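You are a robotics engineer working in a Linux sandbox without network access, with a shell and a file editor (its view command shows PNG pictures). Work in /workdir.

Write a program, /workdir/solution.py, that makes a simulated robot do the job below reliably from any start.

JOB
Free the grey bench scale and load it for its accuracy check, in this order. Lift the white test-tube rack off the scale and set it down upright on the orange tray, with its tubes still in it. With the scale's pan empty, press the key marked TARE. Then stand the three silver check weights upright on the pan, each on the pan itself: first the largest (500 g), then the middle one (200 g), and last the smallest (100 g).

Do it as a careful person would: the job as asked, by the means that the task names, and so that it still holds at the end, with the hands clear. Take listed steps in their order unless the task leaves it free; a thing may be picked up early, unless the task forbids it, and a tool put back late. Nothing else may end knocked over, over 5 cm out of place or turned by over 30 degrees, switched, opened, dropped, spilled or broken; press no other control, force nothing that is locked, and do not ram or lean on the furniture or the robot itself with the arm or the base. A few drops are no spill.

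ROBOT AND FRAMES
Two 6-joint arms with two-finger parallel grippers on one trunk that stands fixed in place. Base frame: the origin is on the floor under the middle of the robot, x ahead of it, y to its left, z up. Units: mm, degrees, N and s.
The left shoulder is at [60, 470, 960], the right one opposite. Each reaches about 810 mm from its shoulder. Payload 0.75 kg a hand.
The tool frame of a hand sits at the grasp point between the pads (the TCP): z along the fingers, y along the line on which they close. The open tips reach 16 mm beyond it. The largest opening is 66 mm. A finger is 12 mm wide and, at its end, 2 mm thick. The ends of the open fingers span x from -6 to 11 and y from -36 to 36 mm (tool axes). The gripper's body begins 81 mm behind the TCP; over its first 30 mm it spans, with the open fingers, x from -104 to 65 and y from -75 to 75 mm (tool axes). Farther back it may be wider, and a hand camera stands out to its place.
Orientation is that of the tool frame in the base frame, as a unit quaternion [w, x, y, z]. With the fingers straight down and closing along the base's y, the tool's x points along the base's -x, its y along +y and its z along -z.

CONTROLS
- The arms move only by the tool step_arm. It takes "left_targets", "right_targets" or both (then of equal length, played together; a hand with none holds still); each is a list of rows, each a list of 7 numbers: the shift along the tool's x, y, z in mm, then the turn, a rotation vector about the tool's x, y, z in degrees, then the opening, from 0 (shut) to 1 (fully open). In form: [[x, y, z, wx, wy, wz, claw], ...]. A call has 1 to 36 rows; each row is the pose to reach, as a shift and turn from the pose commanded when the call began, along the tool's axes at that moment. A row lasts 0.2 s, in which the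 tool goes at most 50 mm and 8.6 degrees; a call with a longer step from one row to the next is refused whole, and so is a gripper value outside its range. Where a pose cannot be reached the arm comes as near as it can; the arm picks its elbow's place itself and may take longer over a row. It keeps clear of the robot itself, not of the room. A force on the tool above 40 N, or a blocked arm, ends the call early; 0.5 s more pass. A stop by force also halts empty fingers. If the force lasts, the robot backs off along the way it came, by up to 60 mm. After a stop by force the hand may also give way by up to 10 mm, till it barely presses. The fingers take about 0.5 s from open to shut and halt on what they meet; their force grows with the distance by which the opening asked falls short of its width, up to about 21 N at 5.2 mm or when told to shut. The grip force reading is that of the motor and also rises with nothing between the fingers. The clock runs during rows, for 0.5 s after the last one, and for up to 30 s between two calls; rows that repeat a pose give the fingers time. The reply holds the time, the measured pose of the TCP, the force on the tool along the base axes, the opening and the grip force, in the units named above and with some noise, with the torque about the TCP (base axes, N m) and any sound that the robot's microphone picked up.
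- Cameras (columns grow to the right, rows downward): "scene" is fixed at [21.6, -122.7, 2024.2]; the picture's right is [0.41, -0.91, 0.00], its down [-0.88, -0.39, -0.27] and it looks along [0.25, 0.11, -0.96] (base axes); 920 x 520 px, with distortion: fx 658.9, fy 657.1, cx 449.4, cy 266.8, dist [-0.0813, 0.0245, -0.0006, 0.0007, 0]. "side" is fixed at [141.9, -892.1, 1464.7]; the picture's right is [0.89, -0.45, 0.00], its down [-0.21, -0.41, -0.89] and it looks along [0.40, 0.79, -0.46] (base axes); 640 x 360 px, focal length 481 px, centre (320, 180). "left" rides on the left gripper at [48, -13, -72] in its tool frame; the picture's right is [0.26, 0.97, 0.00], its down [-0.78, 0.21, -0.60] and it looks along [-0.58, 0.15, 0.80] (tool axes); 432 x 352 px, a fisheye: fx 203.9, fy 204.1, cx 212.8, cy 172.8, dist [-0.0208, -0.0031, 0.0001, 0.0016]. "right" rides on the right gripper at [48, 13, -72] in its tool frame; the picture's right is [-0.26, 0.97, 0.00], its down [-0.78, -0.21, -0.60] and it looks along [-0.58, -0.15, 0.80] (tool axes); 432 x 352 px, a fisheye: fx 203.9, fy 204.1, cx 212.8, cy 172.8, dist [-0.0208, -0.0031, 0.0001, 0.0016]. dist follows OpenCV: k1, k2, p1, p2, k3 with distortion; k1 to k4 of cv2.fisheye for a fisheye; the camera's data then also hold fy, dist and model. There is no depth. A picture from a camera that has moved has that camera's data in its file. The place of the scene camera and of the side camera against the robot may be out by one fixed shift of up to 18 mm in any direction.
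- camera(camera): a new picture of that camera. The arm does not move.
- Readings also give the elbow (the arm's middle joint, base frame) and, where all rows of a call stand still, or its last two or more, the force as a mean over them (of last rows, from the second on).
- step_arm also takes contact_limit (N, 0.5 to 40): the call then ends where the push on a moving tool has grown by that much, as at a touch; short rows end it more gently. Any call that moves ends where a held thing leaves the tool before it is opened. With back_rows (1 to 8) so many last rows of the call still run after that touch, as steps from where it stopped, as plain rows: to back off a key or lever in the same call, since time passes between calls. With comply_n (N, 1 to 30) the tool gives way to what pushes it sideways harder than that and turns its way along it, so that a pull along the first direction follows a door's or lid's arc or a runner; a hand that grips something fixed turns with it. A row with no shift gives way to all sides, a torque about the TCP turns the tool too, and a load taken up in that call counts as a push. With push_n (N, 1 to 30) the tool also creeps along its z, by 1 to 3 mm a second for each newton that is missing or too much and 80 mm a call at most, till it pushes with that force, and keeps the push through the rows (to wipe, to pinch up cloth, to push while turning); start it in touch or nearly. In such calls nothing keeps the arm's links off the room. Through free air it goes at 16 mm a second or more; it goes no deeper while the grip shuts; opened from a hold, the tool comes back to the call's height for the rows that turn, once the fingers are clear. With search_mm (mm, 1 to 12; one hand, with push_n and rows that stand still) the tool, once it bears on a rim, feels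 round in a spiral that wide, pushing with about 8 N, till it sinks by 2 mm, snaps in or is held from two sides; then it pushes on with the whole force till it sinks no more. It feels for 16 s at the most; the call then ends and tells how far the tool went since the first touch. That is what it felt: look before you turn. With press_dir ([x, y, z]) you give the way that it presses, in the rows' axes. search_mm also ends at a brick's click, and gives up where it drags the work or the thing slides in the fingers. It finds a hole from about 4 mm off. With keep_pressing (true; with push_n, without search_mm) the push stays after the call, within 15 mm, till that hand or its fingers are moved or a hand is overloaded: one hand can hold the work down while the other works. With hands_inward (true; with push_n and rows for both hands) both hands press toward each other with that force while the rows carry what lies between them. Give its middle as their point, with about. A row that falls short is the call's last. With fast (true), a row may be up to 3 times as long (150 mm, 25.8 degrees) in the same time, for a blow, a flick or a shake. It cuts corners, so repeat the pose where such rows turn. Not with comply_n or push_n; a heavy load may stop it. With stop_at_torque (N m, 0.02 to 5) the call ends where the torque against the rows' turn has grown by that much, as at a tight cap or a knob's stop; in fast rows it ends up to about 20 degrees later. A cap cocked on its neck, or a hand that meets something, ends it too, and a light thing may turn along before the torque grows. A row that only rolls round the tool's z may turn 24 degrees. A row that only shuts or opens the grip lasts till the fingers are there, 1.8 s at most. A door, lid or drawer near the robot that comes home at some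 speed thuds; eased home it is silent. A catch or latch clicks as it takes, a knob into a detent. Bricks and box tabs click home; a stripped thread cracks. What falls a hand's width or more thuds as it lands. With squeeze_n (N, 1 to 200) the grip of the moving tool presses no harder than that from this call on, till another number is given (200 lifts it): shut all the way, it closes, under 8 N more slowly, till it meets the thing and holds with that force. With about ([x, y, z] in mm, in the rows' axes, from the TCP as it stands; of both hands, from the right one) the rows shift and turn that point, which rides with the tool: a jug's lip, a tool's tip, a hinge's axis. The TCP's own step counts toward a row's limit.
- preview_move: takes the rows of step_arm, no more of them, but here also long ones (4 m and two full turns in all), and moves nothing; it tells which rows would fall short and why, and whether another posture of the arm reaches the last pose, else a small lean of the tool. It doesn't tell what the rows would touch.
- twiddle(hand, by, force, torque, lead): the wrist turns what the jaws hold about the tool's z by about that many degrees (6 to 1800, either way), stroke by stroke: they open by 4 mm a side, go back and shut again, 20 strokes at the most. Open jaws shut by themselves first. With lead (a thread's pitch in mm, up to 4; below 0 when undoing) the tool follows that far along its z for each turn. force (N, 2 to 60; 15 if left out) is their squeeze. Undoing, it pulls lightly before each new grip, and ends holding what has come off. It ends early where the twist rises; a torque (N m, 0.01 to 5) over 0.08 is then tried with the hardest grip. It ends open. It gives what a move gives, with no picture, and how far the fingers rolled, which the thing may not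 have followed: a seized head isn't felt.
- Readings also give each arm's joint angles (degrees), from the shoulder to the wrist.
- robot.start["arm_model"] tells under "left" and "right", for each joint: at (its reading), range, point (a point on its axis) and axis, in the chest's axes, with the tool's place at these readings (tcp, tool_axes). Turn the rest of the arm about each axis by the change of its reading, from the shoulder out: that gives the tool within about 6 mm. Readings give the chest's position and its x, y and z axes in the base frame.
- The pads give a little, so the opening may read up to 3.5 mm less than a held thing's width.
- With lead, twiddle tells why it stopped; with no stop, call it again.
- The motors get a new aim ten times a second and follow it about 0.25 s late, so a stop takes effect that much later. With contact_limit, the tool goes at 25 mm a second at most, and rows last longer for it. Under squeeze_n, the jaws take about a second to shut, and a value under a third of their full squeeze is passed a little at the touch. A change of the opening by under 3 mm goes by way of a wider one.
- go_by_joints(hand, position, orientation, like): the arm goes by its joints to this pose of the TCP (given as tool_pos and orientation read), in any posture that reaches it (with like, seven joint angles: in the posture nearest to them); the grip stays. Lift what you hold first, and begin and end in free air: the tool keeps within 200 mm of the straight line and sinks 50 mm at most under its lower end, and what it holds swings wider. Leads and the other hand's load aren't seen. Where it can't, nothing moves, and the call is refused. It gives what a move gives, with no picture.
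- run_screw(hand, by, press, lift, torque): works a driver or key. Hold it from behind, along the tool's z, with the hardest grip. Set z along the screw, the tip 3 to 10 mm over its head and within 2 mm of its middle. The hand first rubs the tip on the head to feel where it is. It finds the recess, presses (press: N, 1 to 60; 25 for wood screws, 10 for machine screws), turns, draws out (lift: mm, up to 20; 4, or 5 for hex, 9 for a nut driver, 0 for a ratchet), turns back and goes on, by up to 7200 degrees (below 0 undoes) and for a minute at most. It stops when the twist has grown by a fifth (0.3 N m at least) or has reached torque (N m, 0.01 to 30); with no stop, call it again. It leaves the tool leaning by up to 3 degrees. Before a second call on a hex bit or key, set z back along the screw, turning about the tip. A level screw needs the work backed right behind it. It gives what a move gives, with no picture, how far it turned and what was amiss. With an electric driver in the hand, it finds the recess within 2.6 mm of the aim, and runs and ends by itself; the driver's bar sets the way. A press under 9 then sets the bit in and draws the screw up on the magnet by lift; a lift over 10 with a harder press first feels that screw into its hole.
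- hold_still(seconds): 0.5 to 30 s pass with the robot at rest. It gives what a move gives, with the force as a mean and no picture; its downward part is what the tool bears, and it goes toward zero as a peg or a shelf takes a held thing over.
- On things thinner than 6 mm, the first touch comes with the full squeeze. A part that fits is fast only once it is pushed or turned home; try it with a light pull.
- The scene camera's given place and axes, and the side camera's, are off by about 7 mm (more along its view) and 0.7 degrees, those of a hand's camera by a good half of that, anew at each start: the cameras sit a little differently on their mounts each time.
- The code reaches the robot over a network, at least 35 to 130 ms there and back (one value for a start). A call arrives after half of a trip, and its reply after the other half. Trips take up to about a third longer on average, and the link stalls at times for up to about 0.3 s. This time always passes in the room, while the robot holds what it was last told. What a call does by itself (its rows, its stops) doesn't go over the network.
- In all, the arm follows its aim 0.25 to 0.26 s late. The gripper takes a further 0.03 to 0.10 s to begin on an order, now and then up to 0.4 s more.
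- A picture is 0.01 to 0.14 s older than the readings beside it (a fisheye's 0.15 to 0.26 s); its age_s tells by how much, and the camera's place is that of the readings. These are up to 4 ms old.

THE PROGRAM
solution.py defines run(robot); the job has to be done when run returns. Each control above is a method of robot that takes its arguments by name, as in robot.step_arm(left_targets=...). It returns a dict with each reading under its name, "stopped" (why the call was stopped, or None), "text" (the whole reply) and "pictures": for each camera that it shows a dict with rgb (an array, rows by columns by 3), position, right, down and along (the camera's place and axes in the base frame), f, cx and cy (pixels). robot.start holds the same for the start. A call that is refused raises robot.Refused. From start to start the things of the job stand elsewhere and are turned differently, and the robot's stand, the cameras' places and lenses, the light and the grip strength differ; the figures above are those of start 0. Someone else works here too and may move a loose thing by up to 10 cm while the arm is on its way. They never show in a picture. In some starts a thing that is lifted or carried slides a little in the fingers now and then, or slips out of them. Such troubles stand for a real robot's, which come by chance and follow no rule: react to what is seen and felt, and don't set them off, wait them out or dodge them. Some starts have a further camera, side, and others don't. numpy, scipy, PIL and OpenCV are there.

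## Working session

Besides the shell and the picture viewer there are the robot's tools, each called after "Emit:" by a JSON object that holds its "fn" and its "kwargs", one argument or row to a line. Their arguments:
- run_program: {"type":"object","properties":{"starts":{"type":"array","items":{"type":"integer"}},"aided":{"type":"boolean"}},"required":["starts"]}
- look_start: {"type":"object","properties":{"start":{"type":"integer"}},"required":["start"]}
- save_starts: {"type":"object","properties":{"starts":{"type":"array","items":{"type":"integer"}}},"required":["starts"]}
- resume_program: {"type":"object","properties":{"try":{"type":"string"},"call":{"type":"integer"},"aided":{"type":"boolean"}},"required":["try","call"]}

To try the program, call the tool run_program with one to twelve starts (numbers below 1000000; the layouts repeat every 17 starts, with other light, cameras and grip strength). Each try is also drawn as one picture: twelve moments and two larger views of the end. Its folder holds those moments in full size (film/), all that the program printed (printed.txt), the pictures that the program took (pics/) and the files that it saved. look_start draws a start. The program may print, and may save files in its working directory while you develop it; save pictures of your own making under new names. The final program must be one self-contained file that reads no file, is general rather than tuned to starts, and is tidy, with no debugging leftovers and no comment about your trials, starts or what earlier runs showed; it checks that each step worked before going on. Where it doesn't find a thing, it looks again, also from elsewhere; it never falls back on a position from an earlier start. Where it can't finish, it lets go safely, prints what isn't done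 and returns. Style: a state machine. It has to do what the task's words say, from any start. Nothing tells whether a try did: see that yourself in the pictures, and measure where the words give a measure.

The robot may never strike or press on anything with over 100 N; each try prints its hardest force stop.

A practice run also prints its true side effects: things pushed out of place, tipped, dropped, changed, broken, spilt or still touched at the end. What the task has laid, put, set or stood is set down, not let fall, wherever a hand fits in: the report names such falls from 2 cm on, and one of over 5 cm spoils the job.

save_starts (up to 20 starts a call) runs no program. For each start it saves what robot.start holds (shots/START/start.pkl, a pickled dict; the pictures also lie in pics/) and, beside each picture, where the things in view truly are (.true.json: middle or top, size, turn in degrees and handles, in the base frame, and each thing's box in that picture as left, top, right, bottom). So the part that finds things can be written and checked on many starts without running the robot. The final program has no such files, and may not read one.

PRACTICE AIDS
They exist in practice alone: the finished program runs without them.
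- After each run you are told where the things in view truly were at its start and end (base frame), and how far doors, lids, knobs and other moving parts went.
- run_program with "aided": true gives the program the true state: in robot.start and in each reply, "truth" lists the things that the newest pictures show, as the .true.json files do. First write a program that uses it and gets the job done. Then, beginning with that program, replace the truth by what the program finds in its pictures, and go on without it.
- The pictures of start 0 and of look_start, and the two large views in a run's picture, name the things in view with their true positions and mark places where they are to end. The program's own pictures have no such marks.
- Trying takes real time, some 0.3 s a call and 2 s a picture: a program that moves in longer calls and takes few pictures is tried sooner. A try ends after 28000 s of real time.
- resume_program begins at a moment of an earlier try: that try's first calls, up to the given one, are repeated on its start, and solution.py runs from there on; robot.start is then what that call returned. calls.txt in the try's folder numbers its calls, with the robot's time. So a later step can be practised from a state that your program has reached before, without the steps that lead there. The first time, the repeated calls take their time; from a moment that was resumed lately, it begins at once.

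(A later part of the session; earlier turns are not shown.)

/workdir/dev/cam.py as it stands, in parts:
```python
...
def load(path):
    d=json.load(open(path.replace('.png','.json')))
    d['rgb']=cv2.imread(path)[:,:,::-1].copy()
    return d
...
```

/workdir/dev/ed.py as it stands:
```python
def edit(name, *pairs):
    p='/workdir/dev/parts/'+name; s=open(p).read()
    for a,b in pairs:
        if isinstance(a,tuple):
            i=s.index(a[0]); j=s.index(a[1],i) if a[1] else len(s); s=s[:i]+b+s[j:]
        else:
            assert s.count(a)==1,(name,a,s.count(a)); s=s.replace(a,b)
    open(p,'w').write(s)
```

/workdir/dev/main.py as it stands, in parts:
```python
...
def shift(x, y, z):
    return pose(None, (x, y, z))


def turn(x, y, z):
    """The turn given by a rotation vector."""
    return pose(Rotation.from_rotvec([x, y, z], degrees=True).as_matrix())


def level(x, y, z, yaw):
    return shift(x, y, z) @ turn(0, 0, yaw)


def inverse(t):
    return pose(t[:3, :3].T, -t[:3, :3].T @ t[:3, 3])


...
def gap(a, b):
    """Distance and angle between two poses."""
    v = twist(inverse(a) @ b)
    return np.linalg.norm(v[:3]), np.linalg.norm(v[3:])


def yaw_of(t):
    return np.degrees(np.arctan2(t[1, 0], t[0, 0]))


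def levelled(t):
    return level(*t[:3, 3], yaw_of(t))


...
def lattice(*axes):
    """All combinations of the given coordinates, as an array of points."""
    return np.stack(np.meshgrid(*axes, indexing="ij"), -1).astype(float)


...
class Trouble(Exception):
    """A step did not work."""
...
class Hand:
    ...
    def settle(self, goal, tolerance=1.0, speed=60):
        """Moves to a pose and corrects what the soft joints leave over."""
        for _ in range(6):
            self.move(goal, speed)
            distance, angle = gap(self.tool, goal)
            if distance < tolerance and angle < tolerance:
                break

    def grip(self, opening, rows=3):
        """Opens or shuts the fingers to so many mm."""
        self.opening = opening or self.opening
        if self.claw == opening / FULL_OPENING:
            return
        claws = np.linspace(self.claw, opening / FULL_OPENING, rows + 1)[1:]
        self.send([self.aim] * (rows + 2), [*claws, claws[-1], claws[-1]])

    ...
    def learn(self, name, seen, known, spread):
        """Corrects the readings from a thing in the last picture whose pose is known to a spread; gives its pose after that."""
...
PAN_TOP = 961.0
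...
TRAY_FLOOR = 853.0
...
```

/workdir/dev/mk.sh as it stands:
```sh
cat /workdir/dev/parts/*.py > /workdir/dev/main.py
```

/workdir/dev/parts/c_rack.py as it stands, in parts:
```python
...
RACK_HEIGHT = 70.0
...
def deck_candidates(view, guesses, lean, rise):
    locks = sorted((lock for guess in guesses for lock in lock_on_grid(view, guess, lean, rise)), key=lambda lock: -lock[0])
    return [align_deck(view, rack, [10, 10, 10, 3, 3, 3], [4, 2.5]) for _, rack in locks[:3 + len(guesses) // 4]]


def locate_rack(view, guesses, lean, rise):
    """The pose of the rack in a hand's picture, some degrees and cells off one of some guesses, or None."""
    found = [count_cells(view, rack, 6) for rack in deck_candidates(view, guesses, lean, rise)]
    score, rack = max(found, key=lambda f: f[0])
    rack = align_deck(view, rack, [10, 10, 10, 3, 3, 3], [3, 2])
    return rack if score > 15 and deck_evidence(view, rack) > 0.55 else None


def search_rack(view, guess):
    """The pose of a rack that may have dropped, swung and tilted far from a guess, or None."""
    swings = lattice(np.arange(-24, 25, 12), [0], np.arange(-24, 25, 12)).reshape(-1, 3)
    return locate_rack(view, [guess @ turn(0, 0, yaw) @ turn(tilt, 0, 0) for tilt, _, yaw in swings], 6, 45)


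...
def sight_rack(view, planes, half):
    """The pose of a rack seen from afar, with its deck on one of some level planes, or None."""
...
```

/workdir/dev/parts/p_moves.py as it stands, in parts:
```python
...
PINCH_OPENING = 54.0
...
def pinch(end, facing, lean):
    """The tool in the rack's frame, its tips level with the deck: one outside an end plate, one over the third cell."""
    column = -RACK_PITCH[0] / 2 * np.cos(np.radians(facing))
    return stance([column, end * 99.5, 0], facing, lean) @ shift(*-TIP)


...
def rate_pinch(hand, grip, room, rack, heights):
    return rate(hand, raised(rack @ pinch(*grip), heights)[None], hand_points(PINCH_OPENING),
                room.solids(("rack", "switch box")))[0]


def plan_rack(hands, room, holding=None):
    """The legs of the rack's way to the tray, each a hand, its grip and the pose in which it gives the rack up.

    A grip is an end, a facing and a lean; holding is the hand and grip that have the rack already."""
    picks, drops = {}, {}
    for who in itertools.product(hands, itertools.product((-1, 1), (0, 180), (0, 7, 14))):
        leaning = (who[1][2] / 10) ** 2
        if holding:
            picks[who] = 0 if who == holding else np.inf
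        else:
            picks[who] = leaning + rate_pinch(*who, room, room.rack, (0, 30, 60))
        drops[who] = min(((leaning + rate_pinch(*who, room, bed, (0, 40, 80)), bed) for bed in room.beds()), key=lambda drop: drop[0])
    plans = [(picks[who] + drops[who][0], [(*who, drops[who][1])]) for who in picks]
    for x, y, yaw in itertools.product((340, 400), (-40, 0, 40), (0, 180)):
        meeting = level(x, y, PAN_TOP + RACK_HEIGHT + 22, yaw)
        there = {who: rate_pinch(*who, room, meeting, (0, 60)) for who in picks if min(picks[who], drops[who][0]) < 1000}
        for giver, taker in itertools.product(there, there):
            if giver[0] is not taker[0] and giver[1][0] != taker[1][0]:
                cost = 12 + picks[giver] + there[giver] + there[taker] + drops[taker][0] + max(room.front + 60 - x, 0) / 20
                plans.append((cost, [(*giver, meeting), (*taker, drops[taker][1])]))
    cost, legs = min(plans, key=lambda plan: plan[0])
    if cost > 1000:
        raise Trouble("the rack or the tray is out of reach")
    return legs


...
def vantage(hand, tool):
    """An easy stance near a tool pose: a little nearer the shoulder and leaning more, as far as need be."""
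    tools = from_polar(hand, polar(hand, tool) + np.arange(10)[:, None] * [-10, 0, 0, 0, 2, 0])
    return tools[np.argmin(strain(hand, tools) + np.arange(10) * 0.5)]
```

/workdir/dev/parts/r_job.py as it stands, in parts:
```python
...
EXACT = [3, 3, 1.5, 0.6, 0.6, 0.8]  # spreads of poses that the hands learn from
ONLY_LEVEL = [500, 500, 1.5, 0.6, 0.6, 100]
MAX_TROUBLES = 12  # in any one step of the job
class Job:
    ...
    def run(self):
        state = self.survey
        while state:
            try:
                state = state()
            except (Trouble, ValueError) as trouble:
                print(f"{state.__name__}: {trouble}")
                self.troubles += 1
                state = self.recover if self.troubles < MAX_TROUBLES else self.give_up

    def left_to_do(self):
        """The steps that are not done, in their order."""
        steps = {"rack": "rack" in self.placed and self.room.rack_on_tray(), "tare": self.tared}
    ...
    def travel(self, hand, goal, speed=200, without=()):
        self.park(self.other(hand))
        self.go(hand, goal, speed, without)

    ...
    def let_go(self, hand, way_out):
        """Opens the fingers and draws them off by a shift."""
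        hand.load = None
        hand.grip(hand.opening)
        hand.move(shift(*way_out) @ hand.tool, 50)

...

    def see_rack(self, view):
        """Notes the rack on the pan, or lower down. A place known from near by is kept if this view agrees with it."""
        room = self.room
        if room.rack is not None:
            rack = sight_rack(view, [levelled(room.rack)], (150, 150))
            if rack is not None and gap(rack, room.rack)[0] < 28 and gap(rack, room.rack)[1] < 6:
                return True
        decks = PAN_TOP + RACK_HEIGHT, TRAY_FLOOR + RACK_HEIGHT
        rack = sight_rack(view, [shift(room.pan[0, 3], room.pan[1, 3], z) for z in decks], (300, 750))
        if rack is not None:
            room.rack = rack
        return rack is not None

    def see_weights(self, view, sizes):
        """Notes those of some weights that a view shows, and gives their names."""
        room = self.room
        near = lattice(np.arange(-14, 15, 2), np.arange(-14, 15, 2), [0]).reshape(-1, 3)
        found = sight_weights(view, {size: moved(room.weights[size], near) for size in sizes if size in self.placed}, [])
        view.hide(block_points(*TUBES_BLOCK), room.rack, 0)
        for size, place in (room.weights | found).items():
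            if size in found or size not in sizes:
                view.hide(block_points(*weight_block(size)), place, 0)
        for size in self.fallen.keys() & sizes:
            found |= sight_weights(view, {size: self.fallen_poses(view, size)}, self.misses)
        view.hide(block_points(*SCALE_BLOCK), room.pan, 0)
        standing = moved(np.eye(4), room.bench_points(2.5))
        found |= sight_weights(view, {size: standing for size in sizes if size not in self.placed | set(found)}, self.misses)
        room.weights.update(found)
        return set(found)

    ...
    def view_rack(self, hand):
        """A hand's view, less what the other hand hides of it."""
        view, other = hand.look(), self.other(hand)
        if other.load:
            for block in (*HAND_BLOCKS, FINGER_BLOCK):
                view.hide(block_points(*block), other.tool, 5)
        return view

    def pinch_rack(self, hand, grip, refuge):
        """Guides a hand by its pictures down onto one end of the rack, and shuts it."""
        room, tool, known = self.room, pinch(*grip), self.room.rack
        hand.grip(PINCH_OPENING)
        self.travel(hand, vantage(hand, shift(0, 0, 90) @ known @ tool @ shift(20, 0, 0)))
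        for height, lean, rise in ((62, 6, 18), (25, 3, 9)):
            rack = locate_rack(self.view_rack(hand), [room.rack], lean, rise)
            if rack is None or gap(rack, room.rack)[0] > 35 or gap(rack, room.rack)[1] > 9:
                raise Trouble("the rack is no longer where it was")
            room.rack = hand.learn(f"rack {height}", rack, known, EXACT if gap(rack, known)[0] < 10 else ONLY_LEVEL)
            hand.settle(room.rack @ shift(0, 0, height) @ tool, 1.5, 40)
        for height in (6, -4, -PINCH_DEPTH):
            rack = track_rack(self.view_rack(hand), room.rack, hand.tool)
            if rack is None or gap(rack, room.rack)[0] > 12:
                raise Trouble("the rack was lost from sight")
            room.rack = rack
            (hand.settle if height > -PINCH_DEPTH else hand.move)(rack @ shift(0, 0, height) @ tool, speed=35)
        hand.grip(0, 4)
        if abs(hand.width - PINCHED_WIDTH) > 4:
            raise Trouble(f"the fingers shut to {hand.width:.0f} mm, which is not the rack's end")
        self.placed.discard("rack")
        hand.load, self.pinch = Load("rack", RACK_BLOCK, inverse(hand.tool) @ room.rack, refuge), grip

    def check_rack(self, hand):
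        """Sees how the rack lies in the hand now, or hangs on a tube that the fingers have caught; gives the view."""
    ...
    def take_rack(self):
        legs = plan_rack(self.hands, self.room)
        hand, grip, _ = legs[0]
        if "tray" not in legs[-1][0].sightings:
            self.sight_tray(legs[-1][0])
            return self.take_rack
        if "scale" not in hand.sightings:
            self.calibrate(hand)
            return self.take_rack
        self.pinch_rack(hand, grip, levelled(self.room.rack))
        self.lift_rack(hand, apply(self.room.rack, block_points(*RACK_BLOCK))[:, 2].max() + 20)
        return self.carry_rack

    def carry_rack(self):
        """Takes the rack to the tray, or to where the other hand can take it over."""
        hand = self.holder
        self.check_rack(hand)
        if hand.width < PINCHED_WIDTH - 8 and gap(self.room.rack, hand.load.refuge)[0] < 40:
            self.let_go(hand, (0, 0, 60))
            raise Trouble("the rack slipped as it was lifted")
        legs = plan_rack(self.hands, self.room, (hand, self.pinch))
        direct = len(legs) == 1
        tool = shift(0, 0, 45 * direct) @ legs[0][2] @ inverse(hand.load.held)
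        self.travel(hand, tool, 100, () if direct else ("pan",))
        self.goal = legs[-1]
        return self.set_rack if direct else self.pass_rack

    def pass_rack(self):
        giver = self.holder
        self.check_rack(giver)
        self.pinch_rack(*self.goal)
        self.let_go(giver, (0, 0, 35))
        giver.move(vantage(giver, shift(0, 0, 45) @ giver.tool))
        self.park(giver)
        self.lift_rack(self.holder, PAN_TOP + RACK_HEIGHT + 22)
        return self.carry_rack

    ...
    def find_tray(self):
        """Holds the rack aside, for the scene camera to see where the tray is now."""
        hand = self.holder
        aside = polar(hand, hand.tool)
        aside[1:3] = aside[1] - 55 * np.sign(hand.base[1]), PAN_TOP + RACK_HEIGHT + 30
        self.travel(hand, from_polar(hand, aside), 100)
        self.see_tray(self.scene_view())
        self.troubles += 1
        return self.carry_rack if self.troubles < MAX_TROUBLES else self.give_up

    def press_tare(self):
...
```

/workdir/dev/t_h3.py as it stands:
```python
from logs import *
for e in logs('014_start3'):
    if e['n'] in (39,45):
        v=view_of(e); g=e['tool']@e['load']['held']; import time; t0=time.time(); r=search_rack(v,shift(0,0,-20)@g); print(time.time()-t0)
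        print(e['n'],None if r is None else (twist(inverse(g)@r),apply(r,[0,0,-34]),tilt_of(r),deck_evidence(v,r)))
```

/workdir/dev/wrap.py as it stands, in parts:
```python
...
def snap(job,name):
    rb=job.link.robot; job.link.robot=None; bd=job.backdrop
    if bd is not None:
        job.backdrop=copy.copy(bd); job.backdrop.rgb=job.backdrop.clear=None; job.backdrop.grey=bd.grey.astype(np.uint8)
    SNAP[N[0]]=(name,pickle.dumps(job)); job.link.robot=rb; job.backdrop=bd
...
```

```bash
cd /workdir/dev; python - <<'EOF'
from ed import edit
edit('c_rack.py',
('''    swings = lattice(np.arange(-24, 25, 12), [0], np.arange(-24, 25, 12)).reshape(-1, 3)
    return locate_rack(view, [guess @ turn(0, 0, yaw) @ turn(tilt, 0, 0) for tilt, _, yaw in swings], 6, 45)
''','''    swings = itertools.product(range(-36, 37, 12), range(-24, 25, 12), (-10, 0, 10))
    return locate_rack(view, [guess @ turn(0, 0, yaw) @ turn(tilt, 0, 0) @ turn(0, roll, 0) for yaw, tilt, roll in swings], 6, 57)
'''),
('len(guesses) // 4','len(guesses) // 10'))
edit('p_moves.py',
(('    for x, y, yaw in itertools.product((340, 400)','    cost, legs = min(plans'),
'''    meetings = [(level(x, y, PAN_TOP + RACK_HEIGHT + 22, yaw), 12 + max(room.front + 60 - x, 0) / 20)
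                for x, y, yaw in itertools.product((340, 400), (-40, 0, 40), (0, 180))]
    for meeting, extra in meetings + [(room.rack, 6)] * bool(holding):
        there = {who: rate_pinch(*who, room, meeting, (0, 60)) for who in picks if min(picks[who], drops[who][0]) < 1000}
        if meeting is room.rack:
            there[holding] = 0
        for giver, taker in itertools.product(there, there):
            if giver[0] is not taker[0] and giver[1][0] != taker[1][0]:
                cost = extra + picks[giver] + there[giver] + there[taker] + drops[taker][0]
                plans.append((cost, [(*giver, meeting), (*taker, drops[taker][1])]))
'''))
edit('r_job.py',
(('    def see_rack','    def see_weights'),
'''    def see_rack(self, view):
        """Notes the rack, on the pan or lower down. A pose known from near by is kept if this view agrees with it."""
        room = self.room
        if room.rack is not None:
            rack = sight_rack(view, [levelled(room.rack)], (150, 150))
            if rack is not None and np.less(gap(rack, levelled(room.rack)), (28, 6)).all():
                return True
        decks = PAN_TOP + RACK_HEIGHT, TRAY_FLOOR + RACK_HEIGHT
        rack = sight_rack(view, [shift(*room.pan[:2, 3], z) for z in decks], (300, 750))
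        if view.fisheye and "rack" in self.fallen:
            rack = search_rack(view, level(*self.fallen["rack"][:2, 3], np.mean(decks), yaw_of(self.fallen["rack"])))
        if rack is not None:
            room.rack = rack
        return rack is not None

'''),
(('    def pinch_rack','        for height in (6, -4'),
'''    def pinch_rack(self, hand, grip, refuge):
        """Guides a hand by its pictures down onto one end of the rack and shuts it, unless the rack proves to be elsewhere."""
        room, tool, known = self.room, pinch(*grip), self.room.rack
        hand.grip(PINCH_OPENING)
        self.travel(hand, vantage(hand, shift(0, 0, 90) @ known @ tool @ shift(20, 0, 0)))
        for height, lean, rise in ((62, 6, 18), (25, 3, 9)):
            view = self.view_rack(hand)
            rack = locate_rack(view, [room.rack], lean, rise)
            if rack is None:
                rack = search_rack(view, room.rack)
            if rack is None:
                raise Trouble("the rack is no longer where it was")
            if np.greater(gap(rack, room.rack), (35, 9)).any():
                room.rack = rack
                self.troubles += 1
                return False
            if "rack" not in self.fallen:
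                rack = hand.learn(f"rack {height}", rack, known, EXACT if gap(rack, known)[0] < 10 else ONLY_LEVEL)
            room.rack = rack
            hand.settle(rack @ shift(0, 0, height) @ tool, 1.5, 40)
'''),
('''inverse(hand.tool) @ room.rack, refuge), grip
''','''inverse(hand.tool) @ room.rack, refuge), grip
        return True
'''),
('''        self.pinch_rack(hand, grip, levelled(self.room.rack))
''','''        if not self.pinch_rack(hand, grip, levelled(self.room.rack)):
            return self.take_rack
'''),
(('        direct = len(legs) == 1','        self.let_go(giver'),
'''        self.goal, target = legs[-1], legs[0][2]
        if len(legs) == 1:
            self.travel(hand, shift(0, 0, 45) @ target @ inverse(hand.load.held), 100)
            return self.set_rack
        if gap(target, self.room.rack)[0] < 10:
            return self.pass_rack
        self.travel(hand, target @ inverse(hand.load.held), 100)
        return self.carry_rack

    def pass_rack(self):
        giver = self.holder
        if not self.pinch_rack(*self.goal):
            return self.carry_rack
'''),
('''                self.troubles += 1
                state = self.recover if self.troubles < MAX_TROUBLES else self.give_up
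''','''                self.troubles += 1
                state = self.recover
            if self.troubles >= MAX_TROUBLES:
                self.troubles, state = 0, self.give_up
'''),
('''        return self.carry_rack if self.troubles < MAX_TROUBLES else self.give_up
''','''        return self.carry_rack
'''))
EOF
sh mk.sh; python t_h3.py
```

```text
5.820765972137451
39 None
5.928912401199341
45 None
```

Emit:
{"fn": "run_program", "kwargs": {
  "starts": [4,5,15,10],
  "aided": true
}}

```text
start 4: the program ran to its end; ended at 614 s after 257 calls; force stops 0; side effects: weight tipped; weight was dropped, not set down; small check weight was let fall 11 cm into its place; picture: runs/015_start4/film.png
truly, at the start (base frame, mm): test-tube rack middle [510.0, -320.0, 997.0], turned 180.0 degrees; orange tray middle [514.0, 121.0, 859.0], turned -80.0 degrees; tare key middle [300.0, -389.0, 902.0], slid to -0.0 (shut 0.0, open 2.0); large check weight middle [545.0, -528.0, 884.0], turned -107.0 degrees; scale pan top [480.0, -320.0, 961.0], turned -90.0 degrees; middle check weight middle [644.0, -579.0, 875.0], turned -78.0 degrees; small check weight middle [426.0, -143.0, 870.0], turned 26.0 degrees; tube cap middle [458.0, -350.0, 1079.0], turned -133.0 degrees; empty tube middle [458.0, -350.0, 1024.0], turned -133.0 degrees; tube cap middle [500.0, -310.0, 1079.0], turned 152.0 degrees; tube cap middle [500.0, -429.0, 1079.0], turned -135.0 degrees; empty tube middle [500.0, -310.0, 1024.0], turned 152.0 degrees; scale power key middle [300.0, -245.0, 902.0], slid to -0.0 (shut 0.0, open 2.0); tube cap middle [541.0, -370.0, 1079.0], turned 134.0 degrees; waste tube middle [500.0, -429.0, 1024.0], turned -135.0 degrees; tube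 cap middle [562.0, -310.0, 1079.0], turned 130.0 degrees
truly, at the end (base frame, mm): test-tube rack middle [513.0, 121.0, 889.0], turned -80.0 degrees; orange tray middle [514.0, 121.0, 859.0], turned -80.0 degrees; tare key middle [300.0, -389.0, 902.0], slid to -0.0 (shut 0.0, open 2.0); large check weight middle [498.0, -407.0, 996.0], turned 159.0 degrees; scale pan top [480.0, -320.0, 961.0], turned -90.0 degrees; middle check weight middle [497.0, -276.0, 987.0], turned 3.0 degrees; small check weight middle [458.0, -113.0, 861.0], turned -47.0 degrees
truly, parts that move: tare key slides from 0 (shut) to 2 (open) mm: -0 at the start, -0 to 1.5 on the way, -0 at the end; scale power key slides from 0 (shut) to 2 (open) mm: -0 at the start, -0 to -0 on the way, -0 at the end; cell light button slides from 0 (shut) to 2 (open) mm: -0 at the start, -0 to -0 on the way, -0 at the end; top drawer slides from 0 (shut) to 475 (open) mm: 0 at the start, 0 to 0 on the way, 0 at the end; vortex mixer key slides from 0 (shut) to 2 (open) mm: -0 at the start, -0 to -0 on the way, -0 at the end
  sabotage large call 135 row 12 of 36
  ! 135 carry_weight thud
[136] carry_weight: the large weight is no longer in the hand
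  sabotage middle call 180 row 23 of 36
[181] carry_weight: the middle weight is no longer in the hand
  sabotage small call 226 row 12 of 36
  ! 226 carry_weight thud
[227] carry_weight: the small weight is no longer in the hand
[249] carry_weight: there is no room to set the small weight down
[249] carry_weight: there is no room to set the small weight down
[249] carry_weight: there is no room to set the small weight down
[249] carry_weight: there is no room to set the small weight down
[249] carry_weight: there is no room to set the small weight down
[249] carry_weight: there is no room to set the small weight down
[249] carry_weight: there is no room to set the small weight down
[249] carry_weight: there is no room to set the small weight down
[249] carry_weight: there is no room to set the small weight down
[249] carry_weight: there is no room to set the small weight down
[249] carry_weight: there is no room to set the small weight down
Not done: standing the small weight on the pan
calls 257

start 5: the program ran to its end; ended at 894 s after 253 calls; force stops 0; side effects: weight tipped; weight on the floor; weight was dropped, not set down; picture: runs/015_start5/film.png
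truly, at the start (base frame, mm): test-tube rack middle [410.0, -233.0, 997.0], turned 180.0 degrees; orange tray middle [365.0, 227.0, 859.0], turned -148.0 degrees; tare key middle [200.0, -302.0, 902.0], slid to -0.0 (shut 0.0, open 2.0); large check weight middle [290.0, -524.0, 884.0], turned 30.0 degrees; scale pan top [380.0, -233.0, 961.0], turned -90.0 degrees; middle check weight middle [462.0, -574.0, 875.0], turned 119.0 degrees; small check weight middle [372.0, -16.0, 870.0], turned 40.0 degrees; tube cap middle [358.0, -263.0, 1079.0], turned -133.0 degrees; tube cap middle [400.0, -342.0, 1079.0], turned -135.0 degrees; empty tube middle [358.0, -263.0, 1024.0], turned -133.0 degrees; tube cap middle [400.0, -223.0, 1079.0], turned 152.0 degrees; waste tube middle [400.0, -342.0, 1024.0], turned -135.0 degrees; tube cap middle [441.0, -283.0, 1079.0], turned 134.0 degrees; empty tube middle [400.0, -223.0, 1024.0], turned 152.0 degrees; balance tube middle [441.0, -283.0, 1024.0], turned 134.0 degrees; tube cap middle [462.0, -223.0, 1079.0], turned 130.0 degrees
truly, at the end (base frame, mm): test-tube rack middle [358.0, 233.0, 889.0], turned -148.0 degrees; orange tray middle [365.0, 227.0, 859.0], turned -148.0 degrees; tare key middle [200.0, -302.0, 902.0], slid to -0.0 (shut 0.0, open 2.0); large check weight middle [402.0, -323.0, 996.0], turned 77.0 degrees; scale pan top [380.0, -233.0, 961.0], turned -90.0 degrees; middle check weight middle [402.0, -189.0, 987.0], turned 169.0 degrees; small check weight middle [-44.0, 968.0, 11.0], turned 92.0 degrees; stirring rod middle [255.0, -950.0, 853.0], turned -84.0 degrees
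truly, parts that move: tare key slides from 0 (shut) to 2 (open) mm: -0 at the start, -0 to 1.5 on the way, -0 at the end; scale power key slides from 0 (shut) to 2 (open) mm: -0 at the start, -0 to -0 on the way, -0 at the end; top drawer slides from 0 (shut) to 475 (open) mm: 0 at the start, 0 to 0 on the way, 0 at the end; cell light button slides from 0 (shut) to 2 (open) mm: -0 at the start, -0 to -0 on the way, -0 at the end; second drawer slides from 0 (shut) to 475 (open) mm: 0 at the start, 0 to 0 on the way, 0 at the end; vortex mixer key slides from 0 (shut) to 2 (open) mm: -0 at the start, -0 to -0 on the way, -0 at the end; vortex cup slides from 0 (shut) to 3 (open) mm: -0 at the start, -0 to -0 on the way, -0 at the end
  sabotage large call 102 row 9 of 30
  ! 102 carry_weight thud
[102] carry_weight: the large weight is no longer in the hand
  sabotage middle call 143 row 17 of 36
  ! 143 carry_weight thud
[144] carry_weight: the middle weight is no longer in the hand
  sabotage small call 192 row 11 of 36
  ! 192 carry_weight thud, thud
[193] carry_weight: the small weight is no longer in the hand
[202] take_weight: the small weight is out of reach
[207] take_weight: the small weight is out of reach
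[212] take_weight: the small weight is out of reach
[217] take_weight: the small weight is out of reach
[222] take_weight: the small weight is out of reach
[227] take_weight: the small weight is out of reach
[232] take_weight: the small weight is out of reach
[237] take_weight: the small weight is out of reach
[242] take_weight: the small weight is out of reach
[247] take_weight: the small weight is out of reach
[252] take_weight: the small weight is out of reach
Not done: standing the small weight on the pan
calls 253

start 15: the program ran to its end; ended at 618 s after 252 calls; force stops 0; side effects: none; picture: runs/015_start15/film.png
truly, at the start (base frame, mm): test-tube rack middle [510.0, 188.0, 997.0], turned -180.0 degrees; orange tray middle [528.0, 528.0, 859.0], turned -173.0 degrees; tare key middle [300.0, 119.0, 902.0], slid to -0.0 (shut 0.0, open 2.0); large check weight middle [316.0, -2.0, 884.0], turned 95.0 degrees; scale pan top [480.0, 188.0, 961.0], turned -90.0 degrees; middle check weight middle [520.0, -61.0, 875.0], turned -95.0 degrees; small check weight middle [347.0, 501.0, 870.0], turned -78.0 degrees; tube cap middle [458.0, 158.0, 1079.0], turned -133.0 degrees; tube cap middle [500.0, 198.0, 1079.0], turned 152.0 degrees; scale power key middle [300.0, 263.0, 902.0], slid to -0.0 (shut 0.0, open 2.0); empty tube middle [458.0, 158.0, 1024.0], turned -133.0 degrees; empty tube middle [500.0, 198.0, 1024.0], turned 152.0 degrees; tube cap middle [562.0, 198.0, 1079.0], turned 130.0 degrees; tube cap middle [541.0, 138.0, 1079.0], turned 134.0 degrees; tube cap middle [500.0, 79.0, 1079.0], turned -135.0 degrees; empty tube middle [562.0, 198.0, 1024.0], turned 130.0 degrees
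truly, at the end (base frame, mm): test-tube rack middle [525.0, 525.0, 889.0], turned -173.0 degrees; orange tray middle [528.0, 528.0, 859.0], turned -173.0 degrees; tare key middle [300.0, 119.0, 902.0], slid to -0.0 (shut 0.0, open 2.0); large check weight middle [500.0, 95.0, 996.0], turned -135.0 degrees; scale pan top [480.0, 188.0, 961.0], turned -90.0 degrees; middle check weight middle [420.0, 98.0, 987.0], turned 116.0 degrees; small check weight middle [421.0, 232.0, 982.0], turned 87.0 degrees; stirring rod middle [355.0, -650.0, 853.0], turned -84.0 degrees
truly, parts that move: tare key slides from 0 (shut) to 2 (open) mm: -0 at the start, -0 to 1.5 on the way, -0 at the end; scale power key slides from 0 (shut) to 2 (open) mm: -0 at the start, -0 to -0 on the way, -0 at the end; cell light button slides from 0 (shut) to 2 (open) mm: -0 at the start, -0 to -0 on the way, -0 at the end; top drawer slides from 0 (shut) to 475 (open) mm: 0 at the start, 0 to 0 on the way, 0 at the end; vortex mixer key slides from 0 (shut) to 2 (open) mm: -0 at the start, -0 to -0 on the way, -0 at the end; vortex cup slides from 0 (shut) to 3 (open) mm: -0 at the start, -0 to -0 on the way, -0 at the end; second drawer slides from 0 (shut) to 475 (open) mm: 0 at the start, 0 to 0 on the way, 0 at the end
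  sabotage large call 109 row 10 of 36
  ! 109 carry_weight thud
[110] carry_weight: the large weight is no longer in the hand
  sabotage middle call 161 row 6 of 23
[161] carry_weight: the middle weight is no longer in the hand
  sabotage small call 214 row 9 of 33
  ! 214 carry_weight thud
[214] carry_weight: the small weight is no longer in the hand
The scale is tared and loaded.
calls 252

start 10: the program ran to its end; ended at 850 s after 267 calls; force stops 0; side effects: weight tipped; weight on the floor; weight was dropped, not set down; picture: runs/015_start10/film.png
truly, at the start (base frame, mm): test-tube rack middle [510.0, 501.0, 997.0], turned -180.0 degrees; orange tray middle [500.0, 831.0, 859.0], turned 0.0 degrees; tare key middle [300.0, 432.0, 902.0], slid to -0.0 (shut 0.0, open 2.0); large check weight middle [321.0, 301.0, 884.0], turned 117.0 degrees; scale pan top [480.0, 501.0, 961.0], turned -90.0 degrees; middle check weight middle [663.0, 322.0, 875.0], turned -54.0 degrees; small check weight middle [364.0, 845.0, 870.0], turned 138.0 degrees; tube cap middle [458.0, 471.0, 1079.0], turned -133.0 degrees; tube cap middle [500.0, 392.0, 1079.0], turned -135.0 degrees; empty tube middle [458.0, 471.0, 1024.0], turned -133.0 degrees; waste tube middle [500.0, 392.0, 1024.0], turned -135.0 degrees; spray bottle trigger middle [533.0, -570.0, 1075.0], turned to -0.0 degrees (shut 0.0, open 20.0); tube cap middle [500.0, 511.0, 1079.0], turned 152.0 degrees; tube cap middle [541.0, 451.0, 1079.0], turned 134.0 degrees; sponge middle [365.0, -445.0, 866.0]; empty tube middle [500.0, 511.0, 1024.0], turned 152.0 degrees
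truly, at the end (base frame, mm): test-tube rack middle [503.0, 836.0, 889.0], turned -179.0 degrees; orange tray middle [502.0, 831.0, 859.0], turned 1.0 degrees; tare key middle [300.0, 432.0, 902.0], slid to -0.0 (shut 0.0, open 2.0); large check weight middle [418.0, 585.0, 996.0], turned 39.0 degrees; scale pan top [480.0, 501.0, 961.0], turned -90.0 degrees; middle check weight middle [500.0, 406.0, 987.0], turned -27.0 degrees; small check weight middle [-146.0, -330.0, 11.0], turned -156.0 degrees; scale power key middle [300.0, 576.0, 902.0], slid to -0.0 (shut 0.0, open 2.0); tube cap middle [451.0, 806.0, 971.0], turned -130.0 degrees; empty tube middle [451.0, 806.0, 916.0], turned -130.0 degrees; tube cap middle [494.0, 727.0, 971.0], turned -134.0 degrees
truly, parts that move: tare key slides from 0 (shut) to 2 (open) mm: -0 at the start, -0 to 1.5 on the way, -0 at the end; spray bottle trigger turns from 0 (shut) to 20 (open) degrees: -0 at the start, -0 to -0 on the way, -0 at the end; scale power key slides from 0 (shut) to 2 (open) mm: -0 at the start, -0 to -0 on the way, -0 at the end; centrifuge start key slides from 0 (shut) to 2 (open) mm: -0 at the start, -0 to -0 on the way, -0 at the end; centrifuge stop key slides from 0 (shut) to 2 (open) mm: -0 at the start, -0 to -0 on the way, -0 at the end; cell light button slides from 0 (shut) to 2 (open) mm: -0 at the start, -0 to -0 on the way, -0 at the end; top drawer slides from 0 (shut) to 475 (open) mm: 0 at the start, 0 to 0 on the way, 0 at the end; second drawer slides from 0 (shut) to 475 (open) mm: 0 at the start, 0 to 0 on the way, 0 at the end
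  sabotage large call 89 row 15 of 36
  ! 89 carry_weight thud
[90] carry_weight: the large weight is no longer in the hand
  sabotage middle call 136 row 21 of 36
[136] carry_weight: the left hand stopped in row 26 (left hand): the held thing left the tool; the commanded pose is now the measured one
  sabotage small call 182 row 15 of 36
  ! 182 carry_weight thud, thud, thud, thud
[183] carry_weight: the small weight is no longer in the hand
[194] take_weight: the small weight is not where it was seen
[204] take_weight: the small weight is not where it was seen
[211] take_weight: the small weight is out of reach
[216] take_weight: the small weight is out of reach
[221] take_weight: the small weight is out of reach
[226] take_weight: the small weight is out of reach
[234] take_weight: the small weight is not where it was seen
[244] take_weight: the small weight is not where it was seen
[251] take_weight: the small weight is out of reach
[259] take_weight: the small weight is not where it was seen
[266] take_weight: the small weight is out of reach
Not done: standing the small weight on the pan
calls 267
```

```bash
cd /workdir; cat dev/cfg.json; wc -l dev/parts/*.py; cat dev/mk.sh; cat dev/wrap.py; ls runs
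```

```text
{"drop":{"large":-1,"middle":-1,"small":-1}}
  249 dev/parts/a_base.py
   57 dev/parts/b_fingers.py
  148 dev/parts/c_rack.py
   51 dev/parts/d_arm.py
  168 dev/parts/e_hand.py
  117 dev/parts/m_plan.py
  101 dev/parts/n_room.py
  176 dev/parts/o_find.py
  191 dev/parts/p_moves.py
  504 dev/parts/r_job.py
 1762 total
cat /workdir/dev/parts/*.py > /workdir/dev/main.py
"""dev wrapper: runs main.Job unchanged, logging pictures (and truth, when aided) for offline study"""
import sys,pickle,time,traceback; sys.path.insert(0,'/workdir/dev')
import main
from main import *
LOG=[]; TH={}; N=[0]; STATE=['']; STEPS=[]
def note(rep):
    for t in rep.get('truth') or []: TH[t['name']]=t
import json,os,copy
CFG=json.load(open('/workdir/dev/cfg.json')); JOB=[None]; SNAP={}
def sabotage(s,k):
    """dev only: lets the load go part way through a carry"""
    job=JOB[0]; (key,rows),=k.items(); h=job.holder
    todo=CFG.get('drop',{})
    if h is None or STATE[0] not in('carry_weight','carry_rack') or len(rows)<9: return
    name=h.load.name+('_'+h.name if h.load.name=='rack' else '')
    if name not in todo: return
    f=todo.pop(name)
    if f<0: f=np.random.default_rng(int(abs(sum(s.start['left_joint angles'])+sum(s.start['right_tool_pos']))*100)+len(name)+int(-f)).uniform(.2,.75)
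    i=int(len(rows)*f); print('  sabotage',name,'call',N[0]+1,'row',i,'of',len(rows))
    for r in rows[i:i+2]: r[6]=min(1,(h.width+9)/66)
class Rob:
    def __init__(s,r): s.r=r; s.start=r.start; s.Refused=r.Refused; note(r.start)
    def step_arm(s,**k):
        sabotage(s,k)
        r=s.r.step_arm(**k); N[0]+=1
        STEPS.append(dict(n=N[0],state=STATE[0],**{a:b for a,b in r.items() if a not in('pictures','truth')}))
        if r.get('heard') and STATE[0]!='press_tare': print('  !',N[0],STATE[0],r['heard'])
        if 'short' in r['text'] or 'would meet' in r['text']: print('  !',N[0],STATE[0],[l[:110] for l in r['text'].split('\n') if 'short' in l or 'would meet' in l][:1])
        return r
    def camera(s,**k):
        r=s.r.camera(**k); N[0]+=1; note(r); s.pic=r['pictures'][k['camera']]; return r
class Old:
    def __init__(s,r): s.start=pickle.load(open('/workdir/shots/0/start.pkl','rb'))
def snap(job,name):
    rb=job.link.robot; job.link.robot=None; bd=job.backdrop
    if bd is not None:
        job.backdrop=copy.copy(bd); job.backdrop.rgb=job.backdrop.clear=None; job.backdrop.grey=bd.grey.astype(np.uint8)
    SNAP[N[0]]=(name,pickle.dumps(job)); job.link.robot=rb; job.backdrop=bd
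def run(robot):
    rb=Rob(robot); first=None
    if CFG.get('resume'):
        run_,n=CFG['resume']; first,blob=pickle.load(open(f'/workdir/runs/{run_}/snap.pkl','rb'))[n]
        job=pickle.loads(blob); job.link.robot=rb; N[0]=n
        if 'left_tool_pos' in robot.start: job.link.readings=robot.start
        rb.start=job.link.readings
        for k,v in vars(Job(Old(run_))).items():
            if k not in vars(job): setattr(job,k,v)
    else: job=Job(rb); pickle.dump(robot.start,open('start.pkl','wb'))
    JOB[0]=job
    import copy
    def entry(**k): LOG.append(dict(tag=STATE[0],pic=rb.pic,truth=dict(TH),n=N[0],room=copy.deepcopy(vars(job.room)),**k))
    look=Hand.look; scene=Job.scene_view
    def look2(h,*a,**k):
        v=look(h,*a,**k); entry(hand=h.name,pose=v.pose,tool=h.tool,width=h.width,load=copy.deepcopy(h.load and vars(h.load)),bias=h.bias.copy(),shoulder=h.shoulder.copy()); return v
    learn=Hand.learn; ls=main.least_squares
    def learn2(h,name,*a):
        def ls2(*a,**k): r=ls(*a,**k); MIS.append((name,round(float(np.abs(r.fun).max()),1))); return r
        main.least_squares=ls2
        try: return learn(h,name,*a)
        finally: main.least_squares=ls
    Hand.learn=learn2; MIS=[]
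    def scene2(j):
        v=scene(j); entry(hand=None,pose=v.pose); return v
    Hand.look=look2; Job.scene_view=scene2; trace=[]
    def wrap_state(name):
        f=getattr(Job,name)
        def g(j):
            STATE[0]=name; snap(j,name); trace.append(f'{name}@{N[0]}')
            try: return f(j)
            except Trouble: print(f'[{N[0]}]',end=' '); raise
            except ValueError: print(traceback.format_exc()[-600:]); raise
        g.__name__=name; setattr(Job,name,g); return name,f
    old=[wrap_state(n) for n in dir(Job) if n in ('survey take_rack carry_rack pass_rack set_rack find_tray press_tare take_weight carry_weight set_weight recover give_up lay_weight').split()]
    try:
        if first:
            sv=Job.survey; once=[getattr(job,first)]
            def survey(): del job.survey; return once[0]
            job.survey=survey
        job.run()
    except Exception: print(traceback.format_exc()[-900:])
    finally:
        Hand.look=look; Job.scene_view=scene; Hand.learn=learn
        for n,f in old: setattr(Job,n,f)
    print('calls',N[0]); open('trace.txt','w').write(' '.join(trace)+'\n'+str(MIS))
    pickle.dump(SNAP,open('snap.pkl','wb')); pickle.dump(LOG,open('log.pkl','wb')); pickle.dump(STEPS,open('steps.pkl','wb'))
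002_start12
003_start12
005_start2
005_start5
006_start5
007_start5
008_start13
008_start15
008_start16
008_start5
009_start15
009_start5
010_start15
011_start0
011_start1
011_start10
011_start13
011_start4
011_start9
012_start0
012_start10
013_start1
013_start10
013_start13
013_start15
014_start10
014_start13
014_start15
014_start2
014_start3
014_start4
014_start5
014_start6
015_start10
015_start15
015_start4
015_start5
```

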